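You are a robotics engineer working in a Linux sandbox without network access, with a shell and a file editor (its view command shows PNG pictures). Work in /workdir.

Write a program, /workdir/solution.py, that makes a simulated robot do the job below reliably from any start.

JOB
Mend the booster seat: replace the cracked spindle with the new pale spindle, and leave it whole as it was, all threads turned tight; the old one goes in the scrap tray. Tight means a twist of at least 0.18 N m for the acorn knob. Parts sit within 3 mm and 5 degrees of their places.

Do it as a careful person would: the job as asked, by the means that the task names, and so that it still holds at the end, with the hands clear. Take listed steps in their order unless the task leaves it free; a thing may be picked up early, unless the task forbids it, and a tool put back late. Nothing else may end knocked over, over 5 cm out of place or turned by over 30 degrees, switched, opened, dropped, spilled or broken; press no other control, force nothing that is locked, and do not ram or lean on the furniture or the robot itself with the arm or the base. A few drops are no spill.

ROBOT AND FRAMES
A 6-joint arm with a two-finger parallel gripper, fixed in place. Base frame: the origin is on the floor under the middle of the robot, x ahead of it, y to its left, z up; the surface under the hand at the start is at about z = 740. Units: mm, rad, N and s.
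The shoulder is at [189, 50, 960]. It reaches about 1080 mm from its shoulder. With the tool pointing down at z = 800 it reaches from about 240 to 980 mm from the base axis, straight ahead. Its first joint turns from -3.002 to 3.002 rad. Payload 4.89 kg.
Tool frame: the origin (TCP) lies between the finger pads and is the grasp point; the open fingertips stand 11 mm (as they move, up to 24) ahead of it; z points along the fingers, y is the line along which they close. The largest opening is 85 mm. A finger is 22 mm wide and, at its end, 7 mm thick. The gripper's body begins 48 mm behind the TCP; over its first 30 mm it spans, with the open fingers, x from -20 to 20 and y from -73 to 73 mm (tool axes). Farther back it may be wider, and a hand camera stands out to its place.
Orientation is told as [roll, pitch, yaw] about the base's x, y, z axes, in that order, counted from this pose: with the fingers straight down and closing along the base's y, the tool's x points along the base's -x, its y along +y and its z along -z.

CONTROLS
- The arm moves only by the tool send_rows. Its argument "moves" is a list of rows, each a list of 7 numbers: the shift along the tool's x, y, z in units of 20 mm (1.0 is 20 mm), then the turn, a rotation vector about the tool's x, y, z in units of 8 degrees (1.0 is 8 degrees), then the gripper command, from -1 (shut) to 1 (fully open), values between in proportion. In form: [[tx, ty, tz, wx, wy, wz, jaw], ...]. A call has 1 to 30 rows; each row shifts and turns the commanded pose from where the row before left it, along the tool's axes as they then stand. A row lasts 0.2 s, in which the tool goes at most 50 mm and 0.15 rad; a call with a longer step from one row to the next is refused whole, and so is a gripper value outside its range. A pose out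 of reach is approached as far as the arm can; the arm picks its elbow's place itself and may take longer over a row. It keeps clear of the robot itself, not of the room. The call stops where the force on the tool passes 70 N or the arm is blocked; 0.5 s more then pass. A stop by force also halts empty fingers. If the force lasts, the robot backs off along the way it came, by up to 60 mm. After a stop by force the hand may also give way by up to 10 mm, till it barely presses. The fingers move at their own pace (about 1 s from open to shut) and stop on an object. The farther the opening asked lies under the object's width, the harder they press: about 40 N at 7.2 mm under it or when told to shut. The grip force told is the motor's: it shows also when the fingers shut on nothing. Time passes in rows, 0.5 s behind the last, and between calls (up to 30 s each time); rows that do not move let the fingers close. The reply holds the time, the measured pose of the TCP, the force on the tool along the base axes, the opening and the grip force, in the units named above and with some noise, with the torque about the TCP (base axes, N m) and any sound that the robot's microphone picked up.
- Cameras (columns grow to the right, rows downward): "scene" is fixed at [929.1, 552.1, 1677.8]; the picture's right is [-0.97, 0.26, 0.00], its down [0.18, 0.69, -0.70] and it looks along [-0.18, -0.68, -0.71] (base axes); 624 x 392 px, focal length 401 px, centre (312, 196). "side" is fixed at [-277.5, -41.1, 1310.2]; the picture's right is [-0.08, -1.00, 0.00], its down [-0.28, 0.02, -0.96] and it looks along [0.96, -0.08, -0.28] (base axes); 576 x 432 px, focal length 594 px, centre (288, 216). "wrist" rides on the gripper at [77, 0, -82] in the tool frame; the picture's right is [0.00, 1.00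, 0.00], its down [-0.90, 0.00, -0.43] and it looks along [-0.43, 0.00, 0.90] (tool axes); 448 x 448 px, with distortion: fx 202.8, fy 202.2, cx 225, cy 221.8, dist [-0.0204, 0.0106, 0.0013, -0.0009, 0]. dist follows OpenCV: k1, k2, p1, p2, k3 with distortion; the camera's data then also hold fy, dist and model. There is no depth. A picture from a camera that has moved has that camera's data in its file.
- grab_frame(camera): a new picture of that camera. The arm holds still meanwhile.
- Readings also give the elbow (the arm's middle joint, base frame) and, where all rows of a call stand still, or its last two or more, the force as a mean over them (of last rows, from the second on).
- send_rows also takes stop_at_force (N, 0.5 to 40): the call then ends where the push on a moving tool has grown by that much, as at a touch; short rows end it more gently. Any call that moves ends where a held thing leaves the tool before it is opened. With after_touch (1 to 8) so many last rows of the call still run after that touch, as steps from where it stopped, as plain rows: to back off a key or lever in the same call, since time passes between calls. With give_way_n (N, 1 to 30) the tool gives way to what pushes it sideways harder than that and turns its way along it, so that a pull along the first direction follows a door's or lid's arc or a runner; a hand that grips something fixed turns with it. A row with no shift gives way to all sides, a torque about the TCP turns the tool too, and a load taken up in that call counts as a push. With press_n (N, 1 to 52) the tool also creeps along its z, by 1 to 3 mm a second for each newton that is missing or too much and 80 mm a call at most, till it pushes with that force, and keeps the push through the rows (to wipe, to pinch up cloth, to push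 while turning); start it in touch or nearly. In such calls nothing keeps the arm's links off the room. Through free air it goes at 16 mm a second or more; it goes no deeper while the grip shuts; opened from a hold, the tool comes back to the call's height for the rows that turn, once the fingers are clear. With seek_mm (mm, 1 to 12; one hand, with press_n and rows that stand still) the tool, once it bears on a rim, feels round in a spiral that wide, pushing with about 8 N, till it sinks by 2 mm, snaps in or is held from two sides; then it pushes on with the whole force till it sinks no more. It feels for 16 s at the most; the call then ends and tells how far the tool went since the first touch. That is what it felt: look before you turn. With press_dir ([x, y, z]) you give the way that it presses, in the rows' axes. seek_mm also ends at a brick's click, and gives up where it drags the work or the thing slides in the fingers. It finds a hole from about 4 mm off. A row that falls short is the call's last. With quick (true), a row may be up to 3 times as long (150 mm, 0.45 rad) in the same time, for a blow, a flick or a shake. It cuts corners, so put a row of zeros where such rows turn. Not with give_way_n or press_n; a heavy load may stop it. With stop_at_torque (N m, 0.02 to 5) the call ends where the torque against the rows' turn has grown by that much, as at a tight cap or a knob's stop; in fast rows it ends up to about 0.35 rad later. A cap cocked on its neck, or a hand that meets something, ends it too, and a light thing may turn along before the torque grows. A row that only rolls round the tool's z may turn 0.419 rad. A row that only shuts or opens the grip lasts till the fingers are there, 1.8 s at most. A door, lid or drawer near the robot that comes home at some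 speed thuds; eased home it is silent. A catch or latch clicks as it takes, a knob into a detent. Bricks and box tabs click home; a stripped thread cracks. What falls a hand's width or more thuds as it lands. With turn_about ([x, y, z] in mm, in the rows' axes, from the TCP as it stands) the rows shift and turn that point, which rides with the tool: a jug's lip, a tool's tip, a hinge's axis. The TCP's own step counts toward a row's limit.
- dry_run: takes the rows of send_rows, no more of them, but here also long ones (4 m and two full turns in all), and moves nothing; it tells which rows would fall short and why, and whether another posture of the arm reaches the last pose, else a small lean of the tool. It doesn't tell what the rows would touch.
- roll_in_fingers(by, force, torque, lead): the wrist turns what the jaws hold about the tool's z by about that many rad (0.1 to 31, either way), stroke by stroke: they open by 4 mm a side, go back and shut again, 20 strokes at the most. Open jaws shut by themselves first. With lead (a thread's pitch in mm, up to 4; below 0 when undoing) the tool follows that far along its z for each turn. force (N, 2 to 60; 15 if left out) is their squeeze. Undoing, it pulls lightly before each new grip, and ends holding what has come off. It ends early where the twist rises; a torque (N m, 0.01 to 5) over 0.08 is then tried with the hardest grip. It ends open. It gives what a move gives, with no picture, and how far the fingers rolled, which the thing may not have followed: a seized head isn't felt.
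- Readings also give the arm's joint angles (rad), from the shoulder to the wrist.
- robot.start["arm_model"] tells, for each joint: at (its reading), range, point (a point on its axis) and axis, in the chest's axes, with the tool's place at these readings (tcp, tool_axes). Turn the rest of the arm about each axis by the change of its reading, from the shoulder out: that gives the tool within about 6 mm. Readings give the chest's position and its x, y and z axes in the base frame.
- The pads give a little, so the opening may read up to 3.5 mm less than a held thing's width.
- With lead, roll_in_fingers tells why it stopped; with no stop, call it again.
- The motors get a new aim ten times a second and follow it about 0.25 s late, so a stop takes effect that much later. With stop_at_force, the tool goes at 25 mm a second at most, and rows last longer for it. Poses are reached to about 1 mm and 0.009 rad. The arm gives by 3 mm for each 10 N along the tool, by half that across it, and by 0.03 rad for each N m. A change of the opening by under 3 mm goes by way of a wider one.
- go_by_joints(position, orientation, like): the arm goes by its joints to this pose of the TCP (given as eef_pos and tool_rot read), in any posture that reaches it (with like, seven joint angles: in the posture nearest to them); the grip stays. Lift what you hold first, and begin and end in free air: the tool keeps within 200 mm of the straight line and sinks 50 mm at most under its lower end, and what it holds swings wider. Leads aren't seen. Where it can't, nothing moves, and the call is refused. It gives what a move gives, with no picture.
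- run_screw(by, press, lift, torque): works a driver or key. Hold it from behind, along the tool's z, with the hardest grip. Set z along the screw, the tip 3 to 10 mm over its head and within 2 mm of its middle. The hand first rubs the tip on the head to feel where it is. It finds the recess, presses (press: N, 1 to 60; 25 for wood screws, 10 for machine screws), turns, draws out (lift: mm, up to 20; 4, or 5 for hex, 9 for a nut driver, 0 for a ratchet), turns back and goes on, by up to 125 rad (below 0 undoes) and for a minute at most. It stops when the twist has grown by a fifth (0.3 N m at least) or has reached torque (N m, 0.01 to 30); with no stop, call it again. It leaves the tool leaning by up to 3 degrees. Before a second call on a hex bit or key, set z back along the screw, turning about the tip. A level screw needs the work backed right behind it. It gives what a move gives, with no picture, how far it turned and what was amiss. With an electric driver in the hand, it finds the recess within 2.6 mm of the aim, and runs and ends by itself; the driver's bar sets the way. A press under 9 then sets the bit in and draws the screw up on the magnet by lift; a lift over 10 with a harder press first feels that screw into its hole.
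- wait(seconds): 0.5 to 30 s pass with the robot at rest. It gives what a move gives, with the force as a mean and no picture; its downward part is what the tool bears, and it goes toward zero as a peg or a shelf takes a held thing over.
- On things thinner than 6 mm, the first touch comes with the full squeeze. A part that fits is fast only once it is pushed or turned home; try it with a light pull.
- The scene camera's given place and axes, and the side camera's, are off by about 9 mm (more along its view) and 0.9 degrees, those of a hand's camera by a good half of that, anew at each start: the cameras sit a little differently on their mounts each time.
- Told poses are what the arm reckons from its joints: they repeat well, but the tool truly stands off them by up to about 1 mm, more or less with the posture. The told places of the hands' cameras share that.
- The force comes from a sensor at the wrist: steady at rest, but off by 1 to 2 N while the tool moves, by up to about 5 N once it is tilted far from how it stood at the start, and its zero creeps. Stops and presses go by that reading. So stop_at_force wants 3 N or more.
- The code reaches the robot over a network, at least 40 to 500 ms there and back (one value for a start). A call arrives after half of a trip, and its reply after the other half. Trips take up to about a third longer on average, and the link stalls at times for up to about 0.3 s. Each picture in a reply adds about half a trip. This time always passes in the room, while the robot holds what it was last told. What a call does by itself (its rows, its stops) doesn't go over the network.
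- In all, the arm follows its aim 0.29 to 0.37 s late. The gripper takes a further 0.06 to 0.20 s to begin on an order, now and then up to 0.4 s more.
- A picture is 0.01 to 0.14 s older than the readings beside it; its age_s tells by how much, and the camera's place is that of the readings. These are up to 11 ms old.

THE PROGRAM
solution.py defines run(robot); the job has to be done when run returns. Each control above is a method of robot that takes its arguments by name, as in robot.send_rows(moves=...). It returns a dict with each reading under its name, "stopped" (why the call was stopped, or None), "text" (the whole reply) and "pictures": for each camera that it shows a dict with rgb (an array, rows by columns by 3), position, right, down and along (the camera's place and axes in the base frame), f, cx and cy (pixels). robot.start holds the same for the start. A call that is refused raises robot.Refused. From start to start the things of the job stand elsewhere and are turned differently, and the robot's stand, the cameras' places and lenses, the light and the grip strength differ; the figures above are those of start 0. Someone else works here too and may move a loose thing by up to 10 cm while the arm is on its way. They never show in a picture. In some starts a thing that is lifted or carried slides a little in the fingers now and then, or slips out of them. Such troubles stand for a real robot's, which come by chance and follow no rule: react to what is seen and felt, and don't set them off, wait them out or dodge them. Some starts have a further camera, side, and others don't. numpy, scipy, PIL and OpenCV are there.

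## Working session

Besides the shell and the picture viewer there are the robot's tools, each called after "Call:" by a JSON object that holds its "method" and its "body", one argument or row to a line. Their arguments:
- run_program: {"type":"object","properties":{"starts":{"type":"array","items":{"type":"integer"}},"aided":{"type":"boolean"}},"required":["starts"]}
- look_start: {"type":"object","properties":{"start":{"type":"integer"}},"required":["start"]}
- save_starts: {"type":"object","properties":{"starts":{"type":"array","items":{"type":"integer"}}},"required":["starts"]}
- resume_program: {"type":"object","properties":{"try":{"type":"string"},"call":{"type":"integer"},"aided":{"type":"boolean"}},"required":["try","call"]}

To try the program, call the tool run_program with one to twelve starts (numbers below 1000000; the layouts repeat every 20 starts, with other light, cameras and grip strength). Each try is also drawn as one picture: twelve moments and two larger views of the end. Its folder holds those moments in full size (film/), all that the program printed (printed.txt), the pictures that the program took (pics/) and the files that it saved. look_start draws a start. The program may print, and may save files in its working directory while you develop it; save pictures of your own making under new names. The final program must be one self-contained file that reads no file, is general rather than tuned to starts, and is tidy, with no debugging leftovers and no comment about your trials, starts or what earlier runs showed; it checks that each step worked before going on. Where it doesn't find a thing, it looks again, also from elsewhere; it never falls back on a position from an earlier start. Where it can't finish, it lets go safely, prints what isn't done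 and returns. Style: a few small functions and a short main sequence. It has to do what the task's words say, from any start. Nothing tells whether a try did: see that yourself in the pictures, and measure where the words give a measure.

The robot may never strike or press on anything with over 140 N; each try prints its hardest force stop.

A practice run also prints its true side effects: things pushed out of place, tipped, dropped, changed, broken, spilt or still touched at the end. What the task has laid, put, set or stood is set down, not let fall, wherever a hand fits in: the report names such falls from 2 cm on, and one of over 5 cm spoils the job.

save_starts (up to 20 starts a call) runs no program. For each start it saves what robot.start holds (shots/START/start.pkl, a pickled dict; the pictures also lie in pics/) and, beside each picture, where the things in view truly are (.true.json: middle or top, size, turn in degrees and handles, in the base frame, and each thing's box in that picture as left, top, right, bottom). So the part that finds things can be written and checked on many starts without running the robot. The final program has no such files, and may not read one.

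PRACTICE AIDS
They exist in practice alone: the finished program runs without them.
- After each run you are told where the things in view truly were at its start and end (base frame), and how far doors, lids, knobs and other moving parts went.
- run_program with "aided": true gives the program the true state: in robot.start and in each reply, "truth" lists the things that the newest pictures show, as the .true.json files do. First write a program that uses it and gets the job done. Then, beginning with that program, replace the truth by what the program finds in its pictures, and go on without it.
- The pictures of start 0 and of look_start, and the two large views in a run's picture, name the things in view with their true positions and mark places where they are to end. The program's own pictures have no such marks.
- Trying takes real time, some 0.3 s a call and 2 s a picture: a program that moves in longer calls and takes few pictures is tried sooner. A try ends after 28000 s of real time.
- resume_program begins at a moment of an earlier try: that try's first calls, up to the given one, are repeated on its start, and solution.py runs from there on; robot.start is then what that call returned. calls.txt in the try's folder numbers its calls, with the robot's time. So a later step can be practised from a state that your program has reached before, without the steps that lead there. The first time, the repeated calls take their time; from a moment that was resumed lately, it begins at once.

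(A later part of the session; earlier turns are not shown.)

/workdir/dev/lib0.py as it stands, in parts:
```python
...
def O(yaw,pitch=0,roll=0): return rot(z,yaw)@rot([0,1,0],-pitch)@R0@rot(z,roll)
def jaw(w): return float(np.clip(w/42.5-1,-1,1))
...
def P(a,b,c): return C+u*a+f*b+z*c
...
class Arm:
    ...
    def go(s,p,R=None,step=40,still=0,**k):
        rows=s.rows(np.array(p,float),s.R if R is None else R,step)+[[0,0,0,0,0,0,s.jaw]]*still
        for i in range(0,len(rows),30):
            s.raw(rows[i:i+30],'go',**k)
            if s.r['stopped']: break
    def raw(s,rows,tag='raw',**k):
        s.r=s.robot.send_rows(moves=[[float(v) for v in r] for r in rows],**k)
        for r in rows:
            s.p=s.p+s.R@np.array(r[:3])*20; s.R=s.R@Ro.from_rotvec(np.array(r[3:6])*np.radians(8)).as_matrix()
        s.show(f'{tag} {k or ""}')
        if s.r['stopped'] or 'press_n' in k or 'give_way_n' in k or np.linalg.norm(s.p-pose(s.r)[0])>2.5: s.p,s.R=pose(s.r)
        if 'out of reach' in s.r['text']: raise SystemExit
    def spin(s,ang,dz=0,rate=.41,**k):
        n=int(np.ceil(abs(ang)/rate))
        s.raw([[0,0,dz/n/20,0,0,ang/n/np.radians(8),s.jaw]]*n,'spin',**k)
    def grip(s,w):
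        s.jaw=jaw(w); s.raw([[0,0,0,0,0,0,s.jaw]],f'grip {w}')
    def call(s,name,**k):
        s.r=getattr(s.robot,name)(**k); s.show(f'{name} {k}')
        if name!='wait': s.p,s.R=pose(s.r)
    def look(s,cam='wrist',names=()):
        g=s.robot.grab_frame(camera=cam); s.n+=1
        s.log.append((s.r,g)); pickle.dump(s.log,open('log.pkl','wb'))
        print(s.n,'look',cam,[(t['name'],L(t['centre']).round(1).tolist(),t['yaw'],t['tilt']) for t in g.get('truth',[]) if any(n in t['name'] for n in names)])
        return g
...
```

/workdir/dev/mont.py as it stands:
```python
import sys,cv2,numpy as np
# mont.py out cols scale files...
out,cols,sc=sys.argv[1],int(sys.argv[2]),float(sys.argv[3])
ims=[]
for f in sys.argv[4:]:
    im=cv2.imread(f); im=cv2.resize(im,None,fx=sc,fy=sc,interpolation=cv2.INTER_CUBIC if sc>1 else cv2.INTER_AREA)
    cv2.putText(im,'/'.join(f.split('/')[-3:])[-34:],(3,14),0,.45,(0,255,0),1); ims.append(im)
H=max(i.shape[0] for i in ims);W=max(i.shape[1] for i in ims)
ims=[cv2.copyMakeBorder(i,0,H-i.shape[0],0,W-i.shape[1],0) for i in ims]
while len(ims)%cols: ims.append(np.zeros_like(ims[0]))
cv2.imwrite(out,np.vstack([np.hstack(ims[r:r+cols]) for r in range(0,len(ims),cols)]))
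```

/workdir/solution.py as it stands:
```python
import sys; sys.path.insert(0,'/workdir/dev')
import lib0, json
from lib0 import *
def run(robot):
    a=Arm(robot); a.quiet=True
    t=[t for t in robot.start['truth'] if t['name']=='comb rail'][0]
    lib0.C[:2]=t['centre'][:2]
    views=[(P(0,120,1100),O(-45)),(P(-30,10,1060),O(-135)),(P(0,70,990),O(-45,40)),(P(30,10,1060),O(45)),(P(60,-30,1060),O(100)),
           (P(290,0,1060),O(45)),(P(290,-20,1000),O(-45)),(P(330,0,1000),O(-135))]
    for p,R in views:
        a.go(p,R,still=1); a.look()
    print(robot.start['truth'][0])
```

View /workdir/v/m.png

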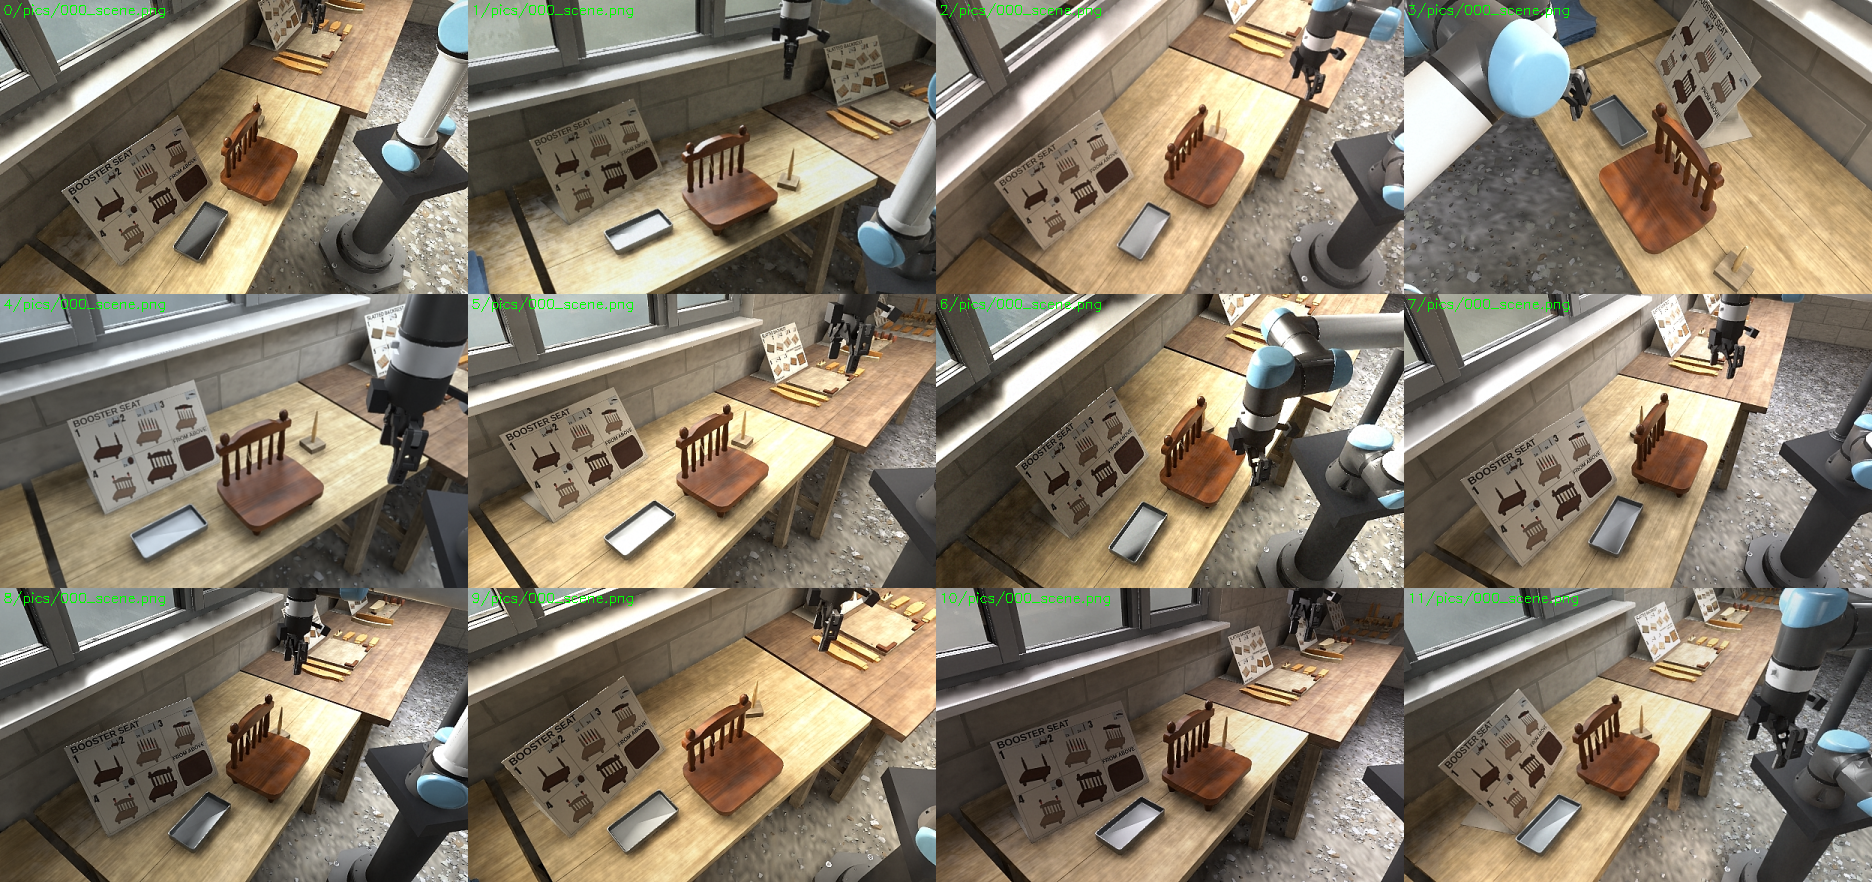

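```bash
cd /workdir; python3 dev/mont.py v/m.png 4 1 $(ls runs/012_start3/pics/*wrist.png | tail -8); cat runs/011_start0/solution.py; cat runs/006_start0/solution.py; tail -30 runs/006_start0/calls.txt
```

```text
import sys; sys.path.insert(0,'/workdir/dev')
from lib0 import *
def run(robot):
    a=Arm(robot,-1)
    a.raw([[0,0,0,0,0,0,-1]]*5,press_n=12,seek_mm=4); print(a.r['text'][-300:]); a.look(names=['rail','seat'])
    a.raw([[0,0,0,0,0,0,-1]]*10,press_n=12,give_way_n=2); a.look(names=['rail','seat'])
    a.grip(45); a.look(names=['rail','seat'])
    a.quiet=True
    a.go(P(0,0,1060)); a.go(P(259.4,140,1060),O(-45)); a.go(P(259.4,140,772)); a.grip(0); a.go(P(259.4,140,1060))
    g=a.look(names=['rail']); t=a.true('rail')[0]; c=np.array(t['centre']); y=np.radians(t['yaw']); k=c+105*np.array([np.cos(y),np.sin(y),0]); k[2]=0
    a.go(k+z*1060); a.spin(-2.7-a.r['joint angles'][-1]); a.quiet=False; a.go(k+z*1020); a.go(k+z*1000,stop_at_force=3); a.look(names=['knob'])
    a.raw([[0,0,0,0,0,0,-1]]*5,press_n=4); a.look(names=['knob'])
    for i in range(10):
        n=14; a.raw([[0,0,0,0,0,5.4/n/np.radians(8),a.jaw]]*n,press_n=3,stop_at_torque=0.12); a.look(names=['knob'])
        if a.r['stopped']: break
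        a.quiet=True; a.grip(36); a.spin(-5.4); a.grip(0); a.quiet=False
import sys; sys.path.insert(0,'/workdir/dev')
from lib0 import *
def run(robot):
    a=Arm(robot,jaw(24))
    a.go(P(105,0,1050)); a.spin(2.7); a.go(P(105,0,1030),O(-45)); a.look()
    a.go(P(105,0,1050)); a.go(P(260,140,1050)); a.go(P(260,140,790))
    a.go(P(260,140,765),stop_at_force=3); a.look(names=['knob'])
    a.grip(45); a.look(names=['knob']); a.go(P(260,140,830)); a.look(names=['knob'])
    a.go(P(260,170,830),O(-45,30)); a.look()
    a.go(P(260,140,1060),O(-45)); a.go(P(105,30,1010),O(-45,40)); a.look()
    a.go(P(105,0,1060),O(-45)); a.go(P(-105,0,1060)); a.grip(38)
    a.spin(2.7-a.r['joint angles'][-1]); a.go(P(-105,0,1002),step=20)
    a.quiet=True
    for i in range(8):
        a.grip(24); a.spin(-5.4,-0.86)
        if i==7: break
        a.grip(36); a.spin(5.4)
    a.quiet=False
    a.go(P(-105,0,1030),stop_at_force=5); a.look(names=['knob'])
    a.go(P(-105,0,1060)); a.spin(2.7); a.go(P(340,140,1060),O(-45)); a.go(P(340,140,790))
    a.go(P(340,140,765),stop_at_force=3); a.grip(45); a.go(P(340,140,830)); a.look(names=['knob'])
    a.go(P(340,140,1060)); a.go(P(0,60,1040),O(-45,20)); a.look()
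    a.go(P(0,0,1060),O(45)); a.look(); a.go(P(0,0,984)); a.look()
    a.grip(0); a.look(names=['rail'])
    a.go(P(0,0,1000),stop_at_force=15); a.look(names=['rail'])
    a.go(P(0,0,1050),stop_at_force=15); a.look(names=['rail'])
    a.look('side'); a.look('scene')
119 221.8 s send_rows
120 223.7 s send_rows
121 227.3 s send_rows
122 228.5 s send_rows
123 232.1 s send_rows
124 233.8 s send_rows
125 234.0 s grab_frame
126 235.1 s send_rows
127 237.4 s send_rows
128 240.6 s send_rows
129 242.8 s send_rows
130 244.6 s send_rows
131 246.1 s send_rows
132 247.3 s send_rows
133 247.5 s grab_frame
134 249.6 s send_rows
135 252.3 s send_rows
136 252.5 s grab_frame
137 255.8 s send_rows
138 255.9 s grab_frame
139 257.2 s send_rows
140 257.4 s grab_frame
141 259.1 s send_rows
142 259.3 s grab_frame
143 260.9 s send_rows
144 261.1 s grab_frame
145 264.0 s send_rows
146 264.2 s grab_frame
147 264.5 s grab_frame
148 264.8 s grab_frame
```

View /workdir/v/m.png

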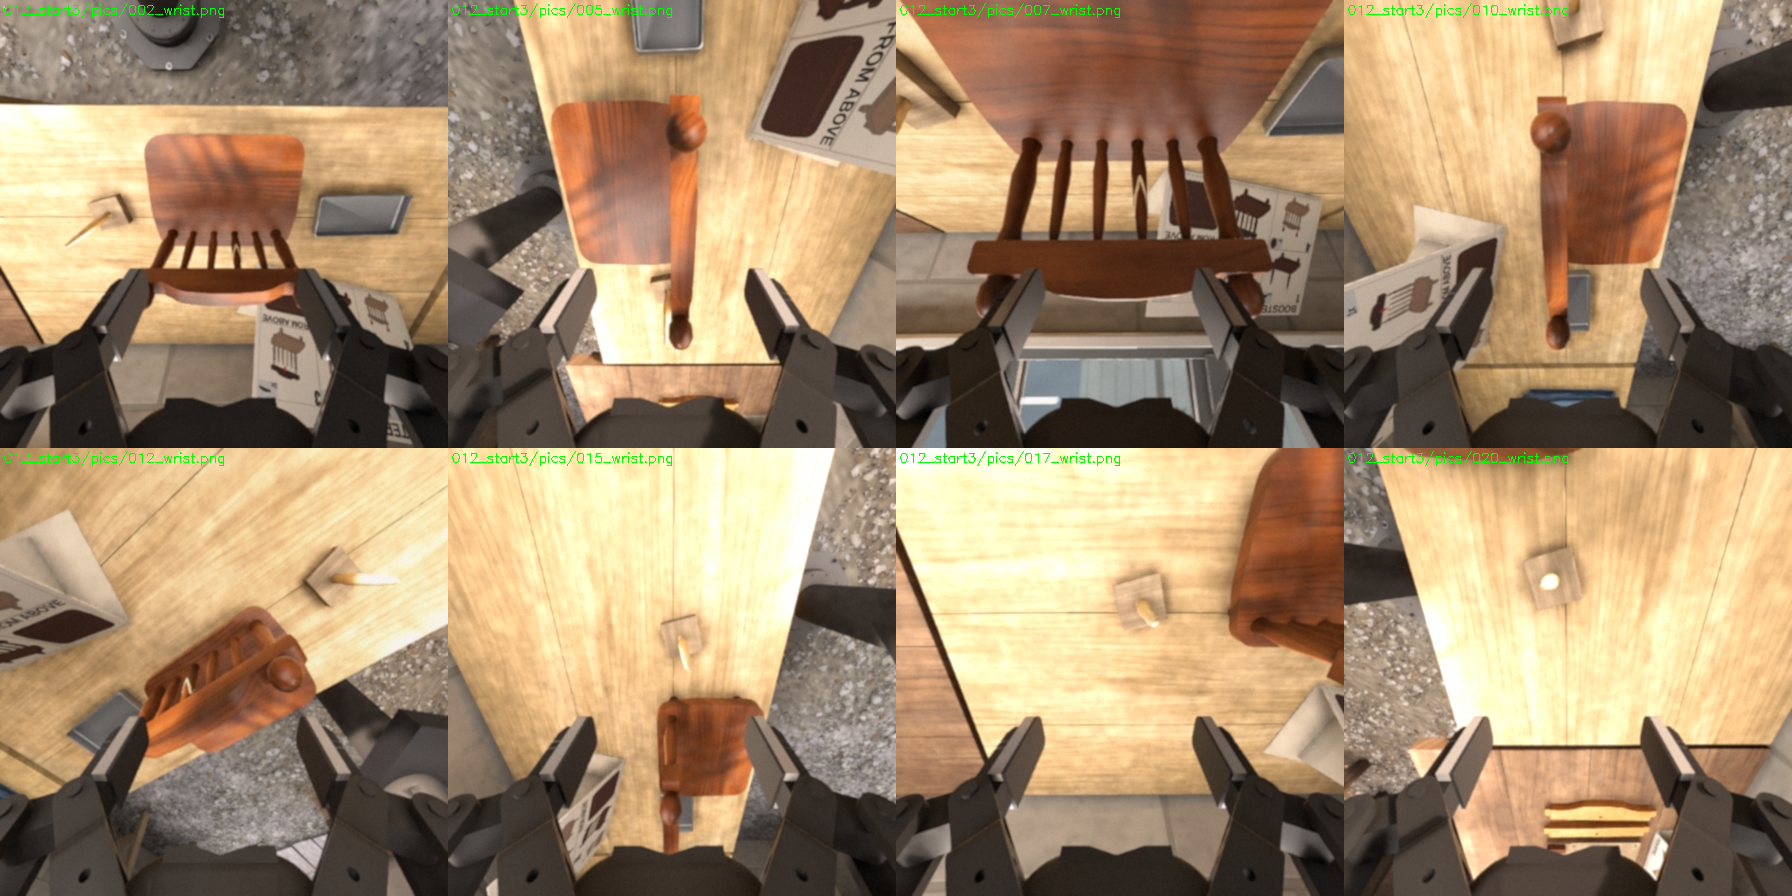

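```bash
cd /workdir; cat > solution.py <<'EOF'
import sys; sys.path.insert(0,'/workdir/dev')
from lib0 import *
def run(robot):
    a=Arm(robot,-1)
    a.go(P(0,0,1020),O(45)); a.go(P(0,0,975),stop_at_force=6); a.look(names=['rail'])
    a.grip(45); a.quiet=True
    a.go(P(0,0,1060)); a.go(P(259.6,140,1060),O(-45)); a.go(P(259.6,140,773)); a.quiet=False; a.grip(0); a.go(P(259.6,140,1060))
    a.look(names=['knob','rail'])
    a.go(P(105,0,1060)); a.spin(-2.7-a.r['joint angles'][-1]); a.go(P(105,0,1025)); a.look(names=['knob']); a.go(P(105,0,1000),stop_at_force=3); a.look(names=['knob'])
    a.raw([[0,0,0,0,0,0,-1]]*5,press_n=4); a.look(names=['knob'])
    for i in range(3):
        n=14; a.raw([[0,0,0,0,0,5.4/n/np.radians(8),a.jaw]]*n,press_n=3,stop_at_torque=0.12); a.look(names=['knob'])
        if a.r['stopped']: break
        a.quiet=True; a.grip(36); a.spin(-5.4); a.grip(0); a.quiet=False
EOF
```

```text
(no output)
```

Call:
{"method": "resume_program", "body": {
  "try": "006_start0",
  "call": 145,
  "aided": true
}}

```text
start 0: the program ran to its end; ended at 322 s after 33 calls; force stops 0; side effects: bs finial2 is still touched; picture: runs/013_start0/film.png
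truly, at the start (base frame, mm): dark spindle middle [729.0, -145.0, 875.0], turned -135.0 degrees; pale spindle middle [541.0, -445.0, 825.0], turned -127.0 degrees; dark spindle middle [670.0, -204.0, 875.0], turned -135.0 degrees; dark spindle middle [640.0, -234.0, 875.0], turned -135.0 degrees; comb rail middle [684.0, -190.0, 964.0], turned -135.0 degrees; acorn knob middle [759.0, -115.0, 986.0], turned -135.0 degrees; acorn knob middle [610.0, -264.0, 986.0], turned -135.0 degrees; cracked spindle middle [699.0, -175.0, 875.0], turned -135.0 degrees; scrap top [891.0, 42.0, 744.0], turned -133.0 degrees
truly, at the end (base frame, mm): dark spindle middle [729.0, -145.0, 875.0], turned -135.0 degrees; pale spindle middle [541.0, -445.0, 825.0], turned -127.0 degrees; dark spindle middle [670.0, -204.0, 875.0], turned -135.0 degrees; dark spindle middle [640.0, -234.0, 875.0], turned -135.0 degrees; comb rail middle [685.0, -189.0, 964.0], turned -135.0 degrees; acorn knob middle [344.0, -331.0, 757.0], turned -3.0 degrees; acorn knob middle [610.0, -264.0, 990.0], turned -33.0 degrees; cracked spindle middle [699.0, -175.0, 875.0], turned -135.0 degrees; scrap top [891.0, 42.0, 744.0], turned -133.0 degrees; booster seat middle [629.0, -134.0, 860.0], turned -135.0 degrees; spindle stand middle [541.0, -445.0, 752.0], turned -127.0 degrees
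('comb rail', [-0.8, -0.0, 964.0], -135.0, 0)]
4 grip 45  | [ -0.3   0.3 984.1] e [-0.1  0.1  0. ] [0. 0. 0.] F [-0.4 -0.1  0.1] [0.0, 0.07, 0.0] w 45.1 0.0 j7 -1.3  
8 grip 0  | [259.9 140.4 772.9] e [-0.5  0.1 -0.1] [-0.1 -0.1  0.1] F [-0.3 -0.3  0.2] [-0.01, 0.04, 0.0] w 27.6 39.4 j7 -0.2  
9 go  | [ 259.5  140.  1059.7] e [ 0.1  0.1 -0.3] [ 0.  -0.   0.1] F [-0.8 -0.1 -0.9] [-0.04, 0.08, 0.01] w 27.6 39.5 j7 -0.2  
10 look wrist [('comb rail', [-0.8, -0.0, 964.0], -135.0, 0), ('acorn knob', [340.7, 140.7, 757.0], -3.0, 0), ('acorn knob', [259.4, 140.0, 1044.0], 15.0, 0)]
11 go  | [ 104.2    0.6 1060. ] e [ 0.1  0.9 -0. ] [-0.1 -0.1  0.1] F [-0.4  0.4 -0.4] [-0.06, 0.02, -0.01] w 27.6 39.6 j7 0.1  
12 spin  | [ 104.5    0.1 1059.6] e [ 0.2  0.4 -0.4] [ 0.2  0.2 -0.1] F [-0.6  0.1 -0.3] [-0.05, 0.07, -0.01] w 27.6 40.1 j7 -2.7  
13 go  | [ 104.7    0.6 1024.4] e [-0.2  0.6 -0.6] [ 0.2  0.2 -0.2] F [0.  0.3 0. ] [0.0, -0.03, 0.01] w 27.6 39.7 j7 -2.7  
14 look wrist [('acorn knob', [340.7, 140.7, 757.0], -3.0, 0), ('acorn knob', [104.5, 0.7, 1009.0], 176.0, 0)]
15 go {'stop_at_force': 3} | [ 104.8    0.3 1007.8] e [-0.1  0.3  7.8] [ 0.1  0.2 -0.2] F [-0.2 -0.1  0.7] [-0.07, 0.0, -0.01] w 27.6 39.6 j7 -2.7 stopped in row 1: the force on the tool changed by as much as was aske 
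16 look wrist [('acorn knob', [340.7, 140.7, 757.0], -3.0, 0), ('acorn knob', [105.2, -0.0, 992.0], 176.0, 0)]
17 raw {'press_n': 4} | [ 104.9    0.4 1007.8] e [-0.1  0.   0. ] [ 0.1 -0.2 -0. ] F [-0.2  0.7  3.7] [0.02, -0.03, -0.02] w 27.6 39.7 j7 -2.7  
18 look wrist [('acorn knob', [340.7, 140.7, 757.0], -3.0, 0), ('acorn knob', [105.2, -0.0, 992.0], 176.0, 0)]
19 raw {'press_n': 3, 'stop_at_torque': 0.12} | [ 105.     0.1 1006.8] e [ 0.1 -0.3 -1. ] [-0.   0.   0.4] F [-0.4 -0.1  3.5] [0.01, 0.06, 0.04] w 27.6 39.8 j7 2.7  
20 look wrist [('acorn knob', [340.7, 140.7, 757.0], -3.0, 0), ('acorn knob', [105.2, -0.0, 992.0], -132.0, 0)]
24 raw {'press_n': 3, 'stop_at_torque': 0.12} | [ 104.8   -0.1 1005.3] e [ 0.3  0.  -1.5] [ 0.1  0.2 -0.5] F [-0.2  0.2  2.7] [-0.03, -0.01, 0.02] w 27.1 39.4 j7 2.7  
25 look wrist [('acorn knob', [340.7, 140.7, 757.0], -3.0, 0), ('acorn knob', [105.2, -0.0, 991.0], -83.0, 0)]
29 raw {'press_n': 3, 'stop_at_torque': 0.12} | [ 104.8    0.1 1003.6] e [-0.2  0.2 -1.7] [-0.1 -0.1  0.3] F [-0.7 -0.1  2.6] [-0.01, 0.08, 0.03] w 27.1 39.8 j7 2.7  
30 look wrist [('acorn knob', [340.7, 140.7, 757.0], -3.0, 0), ('acorn knob', [105.2, -0.0, 990.0], -32.0, 0)]
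```

```bash
cd /workdir; tail -3 runs/013_start0/calls.txt; cat > solution.py <<'EOF'
import sys; sys.path.insert(0,'/workdir/dev')
from lib0 import *
def run(robot):
    a=Arm(robot,-1)
    for i in range(6):
        n=14; a.raw([[0,0,-0.86/20/n*-1,0,0,5.4/n/np.radians(8),a.jaw]]*n,stop_at_torque=0.1); a.look(names=['knob','rail'])
        if a.r['stopped']: break
        a.quiet=True; a.grip(36); a.spin(-5.4); a.grip(24); a.quiet=False
    print(a.r['text'][-400:])
    a.call('wait',seconds=1)
EOF
```

```text
176 317.1 s send_rows
177 320.7 s send_rows
178 322.3 s send_rows
```

Call:
{"method": "resume_program", "body": {
  "try": "013_start0",
  "call": 178,
  "aided": true
}}

```text
start 0: the program ran to its end; ended at 360 s after 18 calls; force stops 0; side effects: bs finial2 is still touched; picture: runs/014_start0/film.png
truly, at the start (base frame, mm): dark spindle middle [729.0, -145.0, 875.0], turned -135.0 degrees; pale spindle middle [541.0, -445.0, 825.0], turned -127.0 degrees; dark spindle middle [670.0, -204.0, 875.0], turned -135.0 degrees; dark spindle middle [640.0, -234.0, 875.0], turned -135.0 degrees; comb rail middle [684.0, -190.0, 964.0], turned -135.0 degrees; acorn knob middle [759.0, -115.0, 986.0], turned -135.0 degrees; acorn knob middle [610.0, -264.0, 986.0], turned -135.0 degrees; cracked spindle middle [699.0, -175.0, 875.0], turned -135.0 degrees; scrap top [891.0, 42.0, 744.0], turned -133.0 degrees
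truly, at the end (base frame, mm): dark spindle middle [729.0, -145.0, 875.0], turned -135.0 degrees; pale spindle middle [541.0, -445.0, 825.0], turned -127.0 degrees; dark spindle middle [670.0, -204.0, 875.0], turned -135.0 degrees; dark spindle middle [640.0, -234.0, 875.0], turned -135.0 degrees; comb rail middle [685.0, -189.0, 964.0], turned -135.0 degrees; acorn knob middle [344.0, -331.0, 757.0], turned -3.0 degrees; acorn knob middle [610.0, -264.0, 986.0], turned -178.0 degrees; cracked spindle middle [699.0, -175.0, 875.0], turned -135.0 degrees; scrap top [891.0, 42.0, 744.0], turned -133.0 degrees; booster seat middle [629.0, -134.0, 860.0], turned -135.0 degrees; spindle stand middle [541.0, -445.0, 752.0], turned -127.0 degrees
1 raw {'stop_at_torque': 0.1} | [ 105.1    0.3 1001.7] e [ 0.   0.2 -0. ] [-0.2  0.1 -0.1] F [-0.4 -0.5  3. ] [0.01, 0.04, 0.03] w 27.6 39.8 j7 2.7  
2 look wrist [('comb rail', [-0.8, -0.0, 964.0], -135.0, 0), ('acorn knob', [340.7, 140.7, 757.0], -3.0, 0), ('acorn knob', [105.2, -0.0, 989.0], 18.0, 0)]
6 raw {'stop_at_torque': 0.1} | [ 105.     0.4 1000. ] e [ 0.   0.3 -0.9] [-0.3  0.  -0.1] F [-0.2  0.1  2.5] [0.02, -0.01, 0.03] w 27.6 14.8 j7 2.7  
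7 look wrist [('comb rail', [-0.8, -0.0, 964.0], -135.0, 0), ('acorn knob', [340.7, 140.7, 757.0], -3.0, 0), ('acorn knob', [105.2, -0.0, 988.0], 68.0, 0)]
11 raw {'stop_at_torque': 0.1} | [105.3   0.2 998.4] e [-0.1 -0.  -1.6] [-0.   0.2 -0. ] F [1.5 2.6 0.4] [-0.08, 0.05, 0.02] w 28.1 14.5 j7 2.7  
12 look wrist [('comb rail', [-0.8, -0.0, 964.0], -135.0, 0), ('acorn knob', [340.7, 140.7, 757.0], -3.0, 0), ('acorn knob', [105.2, -0.0, 987.0], 118.0, 0)]
16 raw {'stop_at_torque': 0.1} | [104.9  -0.2 997. ] e [ 0.5 -0.  -2.2] [-0.3  0.   7.7] F [-0.8 -1.1 -0.4] [0.01, 0.08, -0.06] w 27.6 14.2 j7 2.6 stopped in row 14: the torque grew by the amount asked; the commanded  
17 look wrist [('comb rail', [-0.8, -0.0, 964.0], -135.0, 0), ('acorn knob', [340.7, 140.7, 757.0], -3.0, 0), ('acorn knob', [105.2, -0.0, 986.0], -178.0, 0)]
e: [0.01, 0.08, -0.06]
width: 27.6
grip_force: 14.2
joint angles: [-0.667, 0.298, 0.0, 1.602, 1.899, 1.573, 2.566]
elbow: [162.9, -71.9, 1366.0]
joints allow a turn about the tool's z of: [0.349, -5.585]
chest position: [0.2, 0.1, 960.1]
chest axes: [[1.0, 0.0, 0.0], [0.0, 1.0, 0.0], [0.0, 0.0, 1.0]]
stopped in row 14: the torque grew by the amount asked; the commanded pose is now the measured one
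18 wait {'seconds': 1} | [104.9  -0.2 997. ] e [0. 0. 0.] [0.  0.1 0.1] F [-0.8 -0.6 -0.3] [-0.06, 0.06, -0.04] w 27.6 14.2 j7 2.6
```

```bash
cd /workdir; tail -3 runs/014_start0/calls.txt; cat > solution.py <<'EOF'
import sys; sys.path.insert(0,'/workdir/dev')
from lib0 import *
def run(robot):
    a=Arm(robot,jaw(24))
    a.quiet=True; a.grip(36); a.spin(-2.0); a.grip(0); a.quiet=False
    for i in range(14):
        a.raw([[0,0,0,0,0,2/8,a.jaw]]+[[0,0,0,0,0,0,a.jaw]]*2)
        if i%3==2: a.look(names=['seat','rail','knob'])
        if a.r['ft_torque'][2]>0.9 or 'sound' in a.r['text']: break
    print(a.r['text'][-400:])
    a.look(names=['seat','rail','knob'])
EOF
```

```text
194 358.0 s send_rows
195 358.2 s grab_frame
196 360.0 s wait
```

Call:
{"method": "resume_program", "body": {
  "try": "014_start0",
  "call": 196,
  "aided": true
}}

```text
start 0: the program ran to its end; ended at 386 s after 22 calls; force stops 0; side effects: bs finial2 is still touched; picture: runs/015_start0/film.png
truly, at the start (base frame, mm): dark spindle middle [729.0, -145.0, 875.0], turned -135.0 degrees; pale spindle middle [541.0, -445.0, 825.0], turned -127.0 degrees; dark spindle middle [670.0, -204.0, 875.0], turned -135.0 degrees; dark spindle middle [640.0, -234.0, 875.0], turned -135.0 degrees; comb rail middle [684.0, -190.0, 964.0], turned -135.0 degrees; acorn knob middle [759.0, -115.0, 986.0], turned -135.0 degrees; acorn knob middle [610.0, -264.0, 986.0], turned -135.0 degrees; cracked spindle middle [699.0, -175.0, 875.0], turned -135.0 degrees; scrap top [891.0, 42.0, 744.0], turned -133.0 degrees
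truly, at the end (base frame, mm): dark spindle middle [729.0, -145.0, 875.0], turned -135.0 degrees; pale spindle middle [541.0, -445.0, 825.0], turned -127.0 degrees; dark spindle middle [669.0, -205.0, 875.0], turned -135.0 degrees; dark spindle middle [640.0, -234.0, 875.0], turned -135.0 degrees; comb rail middle [684.0, -189.0, 964.0], turned -135.0 degrees; acorn knob middle [344.0, -331.0, 757.0], turned -3.0 degrees; acorn knob middle [610.0, -264.0, 986.0], turned 155.0 degrees; cracked spindle middle [699.0, -175.0, 875.0], turned -135.0 degrees; scrap top [891.0, 42.0, 744.0], turned -133.0 degrees; booster seat middle [628.0, -134.0, 861.0], turned -135.0 degrees; spindle stand middle [541.0, -445.0, 752.0], turned -127.0 degrees
 w 27.1 39.2 j7 0.7  
9 raw  | [105.2  -0.1 997.2] e [-0.2 -0.1  0.1] [-0.1  0.   0.2] F [-0.2 -0.   0.1] [0.01, 0.06, 0.06] w 27.1 40.3 j7 0.7  
10 raw  | [105.2  -0.1 997.2] e [-0.2 -0.1  0.1] [-0.1  0.   0.3] F [-0.3 -0.  -0.1] [-0.1, 0.15, 0.09] w 27.1 39.6 j7 0.8  
11 look wrist [('comb rail', [-0.8, -0.0, 964.0], -135.0, 0), ('acorn knob', [340.7, 140.7, 757.0], -3.0, 0), ('acorn knob', [105.2, -0.0, 986.0], 170.0, 0), ('booster seat', [-0.1, 78.5, 860.0], -135.0, 0)]
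12 raw  | [105.2  -0.1 997.2] e [-0.2 -0.1  0.1] [0.1 0.  0.4] F [-0.4  0.1 -0.1] [-0.17, 0.21, 0.1] w 26.8 40.4 j7 0.8  
13 raw  | [105.2  -0.1 997.2] e [-0.2 -0.1  0.1] [0.1 0.  0.1] F [-0.   0.2 -0. ] [0.17, -0.21, 0.01] w 26.8 39.6 j7 0.8  
14 raw  | [105.2  -0.1 997.2] e [-0.2 -0.1  0.1] [ 0.1 -0.1  0.2] F [-0.4 -0.  -0.1] [0.09, -0.13, 0.08] w 26.8 40.1 j7 0.9  
15 look wrist [('comb rail', [-0.8, -0.0, 964.0], -135.0, 0), ('acorn knob', [340.7, 140.7, 757.0], -3.0, 0), ('acorn knob', [105.2, -0.0, 986.0], 164.0, 0), ('booster seat', [-0.1, 78.5, 860.0], -135.0, 0)]
16 raw  | [105.3  -0.1 997.2] e [-0.3 -0.1  0.1] [ 0.1 -0.   0.4] F [-0.2 -0.1  0.2] [-0.14, 0.1, 0.12] w 26.8 39.7 j7 0.9  
17 raw  | [105.4  -0.  997.2] e [-0.4 -0.1  0.1] [ 0.1 -0.   0.5] F [-0.1  0.5  0.3] [-0.07, -0.21, 0.1] w 26.8 39.7 j7 0.9  
18 raw  | [105.4   0.1 997.2] e [-0.5 -0.1  0.1] [ 0.1 -0.2  0.4] F [0.1 0.3 0. ] [-0.02, 0.07, 0.19] w 26.8 39.7 j7 1.0  
19 look wrist [('comb rail', [-0.8, -0.0, 964.0], -135.0, 0), ('acorn knob', [340.7, 140.7, 757.0], -3.0, 0), ('acorn knob', [105.2, -0.0, 986.0], 159.0, 0), ('booster seat', [-0.1, 78.5, 860.0], -135.0, 0)]
20 raw  | [105.3   0.2 997.1] e [-0.5  0.1  0. ] [ 0.1 -0.1  0.5] F [-0.3  0.3  0.4] [-0.13, 0.04, 0.18] w 26.8 40.1 j7 1.0  
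21 raw  | [105.3   0.4 997.1] e [-0.6  0.2  0. ] [ 0.1 -0.1  0.5] F [-0.2  0.2  0. ] [-0.16, -0.11, 0.21] w 26.8 40.0 j7 1.0  
1]
tool_rot: [-0.002, 0.0, -1.711]
force: [0.2, 0.4, -0.5]
mean force: [-0.03, 0.31, 0.01]
ft_torque: [-0.16, -0.11, 0.21]
width: 26.8
grip_force: 40.0
joint angles: [-0.668, 0.297, 0.0, 1.604, 1.899, 1.573, 1.042]
elbow: [162.1, -72.0, 1365.9]
joints allow a turn about the tool's z of: [1.92, -4.014]
chest position: [0.2, 0.1, 960.1]
chest axes: [[1.0, 0.0, 0.0], [0.0, 1.0, 0.0], [0.0, 0.0, 1.0]]
22 look wrist [('comb rail', [-0.1, 0.7, 964.0], -135.0, 0), ('acorn knob', [340.7, 140.7, 757.0], -3.0, 0), ('acorn knob', [105.2, -0.0, 986.0], 155.0, 0), ('booster seat', [0.6, 79.2, 860.0], -135.0, 0)]
```

```bash
cd /workdir; head -12 runs/015_start0/printed.txt | cut -c1-200; tail -1 runs/015_start0/calls.txt; cat > solution.py <<'EOF'
import sys; sys.path.insert(0,'/workdir/dev')
from lib0 import *
def run(robot):
    a=Arm(robot,-1); a.quiet=True
    for i in range(16):
        a.raw([[0,0,0,0,0,4/8,a.jaw]]+[[0,0,0,0,0,0,a.jaw]]*1)
        t=[a.r['ft_torque'][2]]
        for k in range(2): t.append(robot.wait(seconds=.5)['ft_torque'][2])
        print(i,t,a.r['force'],[l for l in a.r['text'].split('\n') if 'sound' in l or 'hear' in l])
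        if i%3==2: a.look(names=['seat','knob'])
    a.look(names=['seat','rail','knob'])
EOF
```

```text
4 raw  | [105.2  -0.1 997.3] e [-0.2 -0.1  0.2] [-0.1  0.1  0.3] F [-0.1 -0.   0. ] [0.05, 0.0, 0.05] w 27.1 39.8 j7 0.6  
5 raw  | [105.2  -0.1 997.3] e [-0.2 -0.1  0.2] [-0.1  0.1  0.2] F [-0.4 -0.3  0. ] [-0.08, 0.09, 0.07] w 27.1 40.1 j7 0.6  
6 raw  | [105.2  -0.1 997.2] e [-0.2 -0.1  0.1] [-0.1  0.1  0.1] F [-0.5 -0.2  0.1] [-0.04, 0.08, 0.05] w 27.1 39.7 j7 0.7  
7 look wrist [('comb rail', [-0.8, -0.0, 964.0], -135.0, 0), ('acorn knob', [340.7, 140.7, 757.0], -3.0, 0), ('acorn knob', [105.2, -0.0, 986.0], 176.0, 0), ('booster seat', [-0.1, 78.5, 860.0], -135.
8 raw  | [105.2  -0.1 997.2] e [-0.2 -0.1  0.1] [-0.1  0.   0.2] F [-0.6  0.  -0.1] [0.0, 0.05, 0.06] w 27.1 39.2 j7 0.7  
9 raw  | [105.2  -0.1 997.2] e [-0.2 -0.1  0.1] [-0.1  0.   0.2] F [-0.2 -0.   0.1] [0.01, 0.06, 0.06] w 27.1 40.3 j7 0.7  
10 raw  | [105.2  -0.1 997.2] e [-0.2 -0.1  0.1] [-0.1  0.   0.3] F [-0.3 -0.  -0.1] [-0.1, 0.15, 0.09] w 27.1 39.6 j7 0.8  
11 look wrist [('comb rail', [-0.8, -0.0, 964.0], -135.0, 0), ('acorn knob', [340.7, 140.7, 757.0], -3.0, 0), ('acorn knob', [105.2, -0.0, 986.0], 170.0, 0), ('booster seat', [-0.1, 78.5, 860.0], -135
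12 raw  | [105.2  -0.1 997.2] e [-0.2 -0.1  0.1] [0.1 0.  0.4] F [-0.4  0.1 -0.1] [-0.17, 0.21, 0.1] w 26.8 40.4 j7 0.8  
13 raw  | [105.2  -0.1 997.2] e [-0.2 -0.1  0.1] [0.1 0.  0.1] F [-0.   0.2 -0. ] [0.17, -0.21, 0.01] w 26.8 39.6 j7 0.8  
14 raw  | [105.2  -0.1 997.2] e [-0.2 -0.1  0.1] [ 0.1 -0.1  0.2] F [-0.4 -0.  -0.1] [0.09, -0.13, 0.08] w 26.8 40.1 j7 0.9  
15 look wrist [('comb rail', [-0.8, -0.0, 964.0], -135.0, 0), ('acorn knob', [340.7, 140.7, 757.0], -3.0, 0), ('acorn knob', [105.2, -0.0, 986.0], 164.0, 0), ('booster seat', [-0.1, 78.5, 860.0], -135
218 385.6 s grab_frame
```

Call:
{"method": "resume_program", "body": {
  "try": "015_start0",
  "call": 218,
  "aided": true
}}

```text
start 0: the program ran to its end; ended at 447 s after 54 calls; force stops 0; side effects: bs finial2 is still touched; picture: runs/016_start0/film.png
truly, at the start (base frame, mm): dark spindle middle [729.0, -145.0, 875.0], turned -135.0 degrees; pale spindle middle [541.0, -445.0, 825.0], turned -127.0 degrees; dark spindle middle [670.0, -204.0, 875.0], turned -135.0 degrees; dark spindle middle [640.0, -234.0, 875.0], turned -135.0 degrees; comb rail middle [684.0, -190.0, 964.0], turned -135.0 degrees; acorn knob middle [759.0, -115.0, 986.0], turned -135.0 degrees; acorn knob middle [610.0, -264.0, 986.0], turned -135.0 degrees; cracked spindle middle [699.0, -175.0, 875.0], turned -135.0 degrees; scrap top [891.0, 42.0, 744.0], turned -133.0 degrees
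truly, at the end (base frame, mm): dark spindle middle [727.0, -148.0, 876.0], turned -136.0 degrees; pale spindle middle [541.0, -445.0, 825.0], turned -127.0 degrees; dark spindle middle [667.0, -206.0, 876.0], turned -136.0 degrees; dark spindle middle [637.0, -236.0, 876.0], turned -136.0 degrees; comb rail middle [682.0, -192.0, 964.0], turned -136.0 degrees; acorn knob middle [344.0, -331.0, 757.0], turned -3.0 degrees; acorn knob middle [607.0, -265.0, 986.0], turned 137.0 degrees; cracked spindle middle [697.0, -177.0, 876.0], turned -136.0 degrees; scrap top [891.0, 42.0, 744.0], turned -133.0 degrees; booster seat middle [627.0, -135.0, 861.0], turned -136.0 degrees; spindle stand middle [541.0, -445.0, 752.0], turned -127.0 degrees
0 [0.37, 0.18, 0.17] [-3.3, 0.9, -0.1] []
1 [0.3, 0.19, 0.1] [0.4, 0.0, -0.4] []
2 [0.41, 0.26, 0.17] [0.4, -0.4, -0.4] []
4 look wrist [('acorn knob', [340.7, 140.7, 757.0], -3.0, 0), ('acorn knob', [105.2, -0.0, 986.0], 144.0, 0), ('booster seat', [0.6, 79.2, 860.0], -135.0, 0)]
3 [0.48, 0.36, 0.3] [-2.9, 0.7, -0.3] []
4 [0.51, 0.24, 0.22] [-0.9, 1.3, 0.6] []
5 [0.41, 0.24, 0.25] [-2.7, 0.3, -0.1] []
8 look wrist [('acorn knob', [340.7, 140.7, 757.0], -3.0, 0), ('acorn knob', [105.2, -0.0, 986.0], 139.0, 0), ('booster seat', [-0.1, 78.5, 860.0], -135.0, 0)]
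6 [0.36, 0.29, 0.15] [-2.7, 0.1, 0.0] []
7 [0.28, -0.06, 0.09] [-1.8, 0.8, -1.0] []
8 [0.17, -0.13, 0.2] [-0.1, 0.2, -2.1] []
12 look wrist [('acorn knob', [340.7, 140.7, 757.0], -3.0, 0), ('acorn knob', [105.9, -0.7, 986.0], 138.0, 0), ('booster seat', [0.6, 77.8, 861.0], -135.0, 0)]
9 [0.13, 0.06, -0.09] [-1.1, 0.4, -1.1] []
10 [0.01, -0.05, -0.15] [0.9, 1.4, -1.4] []
11 [0.1, 0.07, -0.13] [-0.9, -0.1, -0.7] []
16 look wrist [('acorn knob', [340.7, 140.7, 757.0], -3.0, 0), ('acorn knob', [106.6, -0.0, 986.0], 138.0, 0), ('booster seat', [1.3, 78.5, 861.0], -135.0, 0)]
12 [0.26, -0.1, 0.1] [-1.0, 0.6, -1.6] []
13 [0.37, 0.35, 0.35] [-0.5, 1.0, -2.2] []
14 [0.3, 0.18, 0.12] [-0.6, 0.0, -2.0] []
20 look wrist [('acorn knob', [340.7, 140.7, 757.0], -3.0, 0), ('acorn knob', [108.0, 1.4, 986.0], 137.0, 0), ('booster seat', [2.0, 79.2, 861.0], -136.0, 0)]
15 [0.26, 0.16, 0.02] [-0.8, 0.7, -0.7] []
22 look wrist [('comb rail', [3.4, -0.0, 964.0], -136.0, 0), ('acorn knob', [340.7, 140.7, 757.0], -3.0, 0), ('acorn knob', [108.0, 1.4, 986.0], 137.0, 0), ('booster seat', [2.0, 79.2, 861.0], -136.0, 0)]
```

```bash
cd /workdir; cat > solution.py <<'EOF'
import sys; sys.path.insert(0,'/workdir/dev')
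from lib0 import *
def run(robot):
    a=Arm(robot,jaw(36))
    a.spin(-2.7); a.go(P(105.2,0,1000))
    t=time.time()
    a.call('roll_in_fingers',by=9,force=15,torque=0.3,lead=1); print(a.r['text'],time.time()-t,[k for k in a.r])
    a.look(names=['seat','rail','knob'])
    a.call('roll_in_fingers',by=2,force=15,torque=0.3,lead=1); print(a.r['text'][-300:],time.time()-t)
    a.look(names=['seat','rail','knob'])
EOF
```

```text
(no output)
```

Call:
{"method": "resume_program", "body": {
  "try": "014_start0",
  "call": 191,
  "aided": true
}}

```text
start 0: the program ran to its end; ended at 393 s after 6 calls; force stops 0; side effects: none; picture: runs/017_start0/film.png
truly, at the start (base frame, mm): dark spindle middle [729.0, -145.0, 875.0], turned -135.0 degrees; pale spindle middle [541.0, -445.0, 825.0], turned -127.0 degrees; dark spindle middle [670.0, -204.0, 875.0], turned -135.0 degrees; dark spindle middle [640.0, -234.0, 875.0], turned -135.0 degrees; comb rail middle [684.0, -190.0, 964.0], turned -135.0 degrees; acorn knob middle [759.0, -115.0, 986.0], turned -135.0 degrees; acorn knob middle [610.0, -264.0, 986.0], turned -135.0 degrees; cracked spindle middle [699.0, -175.0, 875.0], turned -135.0 degrees; scrap top [891.0, 42.0, 744.0], turned -133.0 degrees
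truly, at the end (base frame, mm): dark spindle middle [729.0, -145.0, 875.0], turned -135.0 degrees; pale spindle middle [541.0, -445.0, 825.0], turned -127.0 degrees; dark spindle middle [670.0, -205.0, 875.0], turned -135.0 degrees; dark spindle middle [640.0, -234.0, 875.0], turned -135.0 degrees; comb rail middle [685.0, -189.0, 964.0], turned -135.0 degrees; acorn knob middle [344.0, -331.0, 757.0], turned -3.0 degrees; acorn knob middle [610.0, -264.0, 986.0], turned 152.0 degrees; cracked spindle middle [699.0, -175.0, 875.0], turned -135.0 degrees; scrap top [891.0, 42.0, 744.0], turned -133.0 degrees; booster seat middle [629.0, -134.0, 860.0], turned -135.0 degrees; spindle stand middle [541.0, -445.0, 752.0], turned -127.0 degrees
1 spin  | [104.9   0.1 998.6] e [0.3 0.3 0.1] [-0.1 -0.3 -0. ] F [-0.6 -0.2 -0.2] [0.0, 0.09, -0.02] w 36.0 0.0 j7 -0.0  
2 go  | [104.8   0.4 999.6] e [-0.   0.6 -0.4] [-0.1 -0.3 -0.3] F [-0.1 -0.  -0.4] [0.02, 0.02, -0.01] w 36.0 0.1 j7 0.0  
3 roll_in_fingers {'by': 9, 'force': 15, 'torque': 0.3, 'lead': 1} | [104.9  -0.  999.5] e [ 0.2  0.2 -0.5] [ -0.6  -0.1 -93.7] F [-0.3 -0.1 -0.1] [0.04, 0.09, -0.01] w 40.8 0.1 j7 1.6 the twist at the wrist rose to the torque asked for ['fingers rolled: 4.904', 'strokes: 4']
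time_s: 379.8
eef_pos: [610.2, -263.8, 999.5]
tool_rot: [0.0, -0.004, -2.302]
force: [0.7, -0.1, 0.1]
mean force: [0.33, 0.12, -0.09]
ft_torque: [0.04, 0.09, -0.01]
width: 40.8
grip_force: 0.1
joint angles: [-0.667, 0.297, 0.0, 1.599, 1.894, 1.574, 1.635]
elbow: [162.0, -71.0, 1366.0]
chest position: [0.2, 0.1, 960.1]
chest axes: [[1.0, 0.0, 0.0], [0.0, 1.0, 0.0], [0.0, 0.0, 1.0]]
fingers rolled: 4.904
strokes: 4
stopped: the twist at the wrist rose to the torque asked for 42.67387652397156 ['stopped', 'text', 'time_s', 'eef_pos', 'tool_rot', 'force', 'mean force', 'ft_torque', 'width', 'grip_force', 'joint angles', 'elbow', 'chest position', 'chest axes', 'fingers rolled', 'strokes', 'truth', 'pictures']
4 look wrist [('comb rail', [-0.8, -0.0, 964.0], -135.0, 0), ('acorn knob', [340.7, 140.7, 757.0], -3.0, 0), ('acorn knob', [105.2, -0.0, 986.0], 157.0, 0), ('booster seat', [-0.1, 78.5, 860.0], -135.0, 0)]
5 roll_in_fingers {'by': 2, 'force': 15, 'torque': 0.3, 'lead': 1} | [105.    0.2 999.7] e [-0.2  0.1  0.2] [ 0.1  0.  -4.2] F [-0.3 -0.  -0.3] [-0.03, 0.03, 0.01] w 40.8 0.1 j7 1.7 the twist at the wrist rose to the torque asked for ['fingers rolled: 0.0', 'strokes: 2']
8
grip_force: 0.1
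joint angles: [-0.667, 0.297, 0.0, 1.599, 1.892, 1.574, 1.709]
elbow: [162.0, -71.0, 1366.0]
chest position: [0.2, 0.1, 960.1]
chest axes: [[1.0, 0.0, 0.0], [0.0, 1.0, 0.0], [0.0, 0.0, 1.0]]
fingers rolled: 0.0
strokes: 2
stopped: the twist at the wrist rose to the torque asked for 60.5122184753418
6 look wrist [('comb rail', [-0.8, -0.0, 964.0], -135.0, 0), ('acorn knob', [340.7, 140.7, 757.0], -3.0, 0), ('acorn knob', [105.2, -0.0, 986.0], 152.0, 0), ('booster seat', [-0.1, 78.5, 860.0], -135.0, 0)]
```

```bash
cd /workdir; cat > solution.py <<'EOF'
import sys; sys.path.insert(0,'/workdir/dev')
from lib0 import *
def run(robot):
    a=Arm(robot,jaw(24))
    a.quiet=True; a.grip(36); a.spin(-2.6); a.go(P(105.2,0,1000))
    for lim in (.1,.14,.18,.25,.3,.36,.45,.6):
        a.grip(0); a.quiet=False
        a.raw([[0,0,0,0,0,1/8,a.jaw]]*30,stop_at_torque=lim)
        a.quiet=True; a.grip(33); a.look(names=['knob'])
EOF
```

```text
(no output)
```

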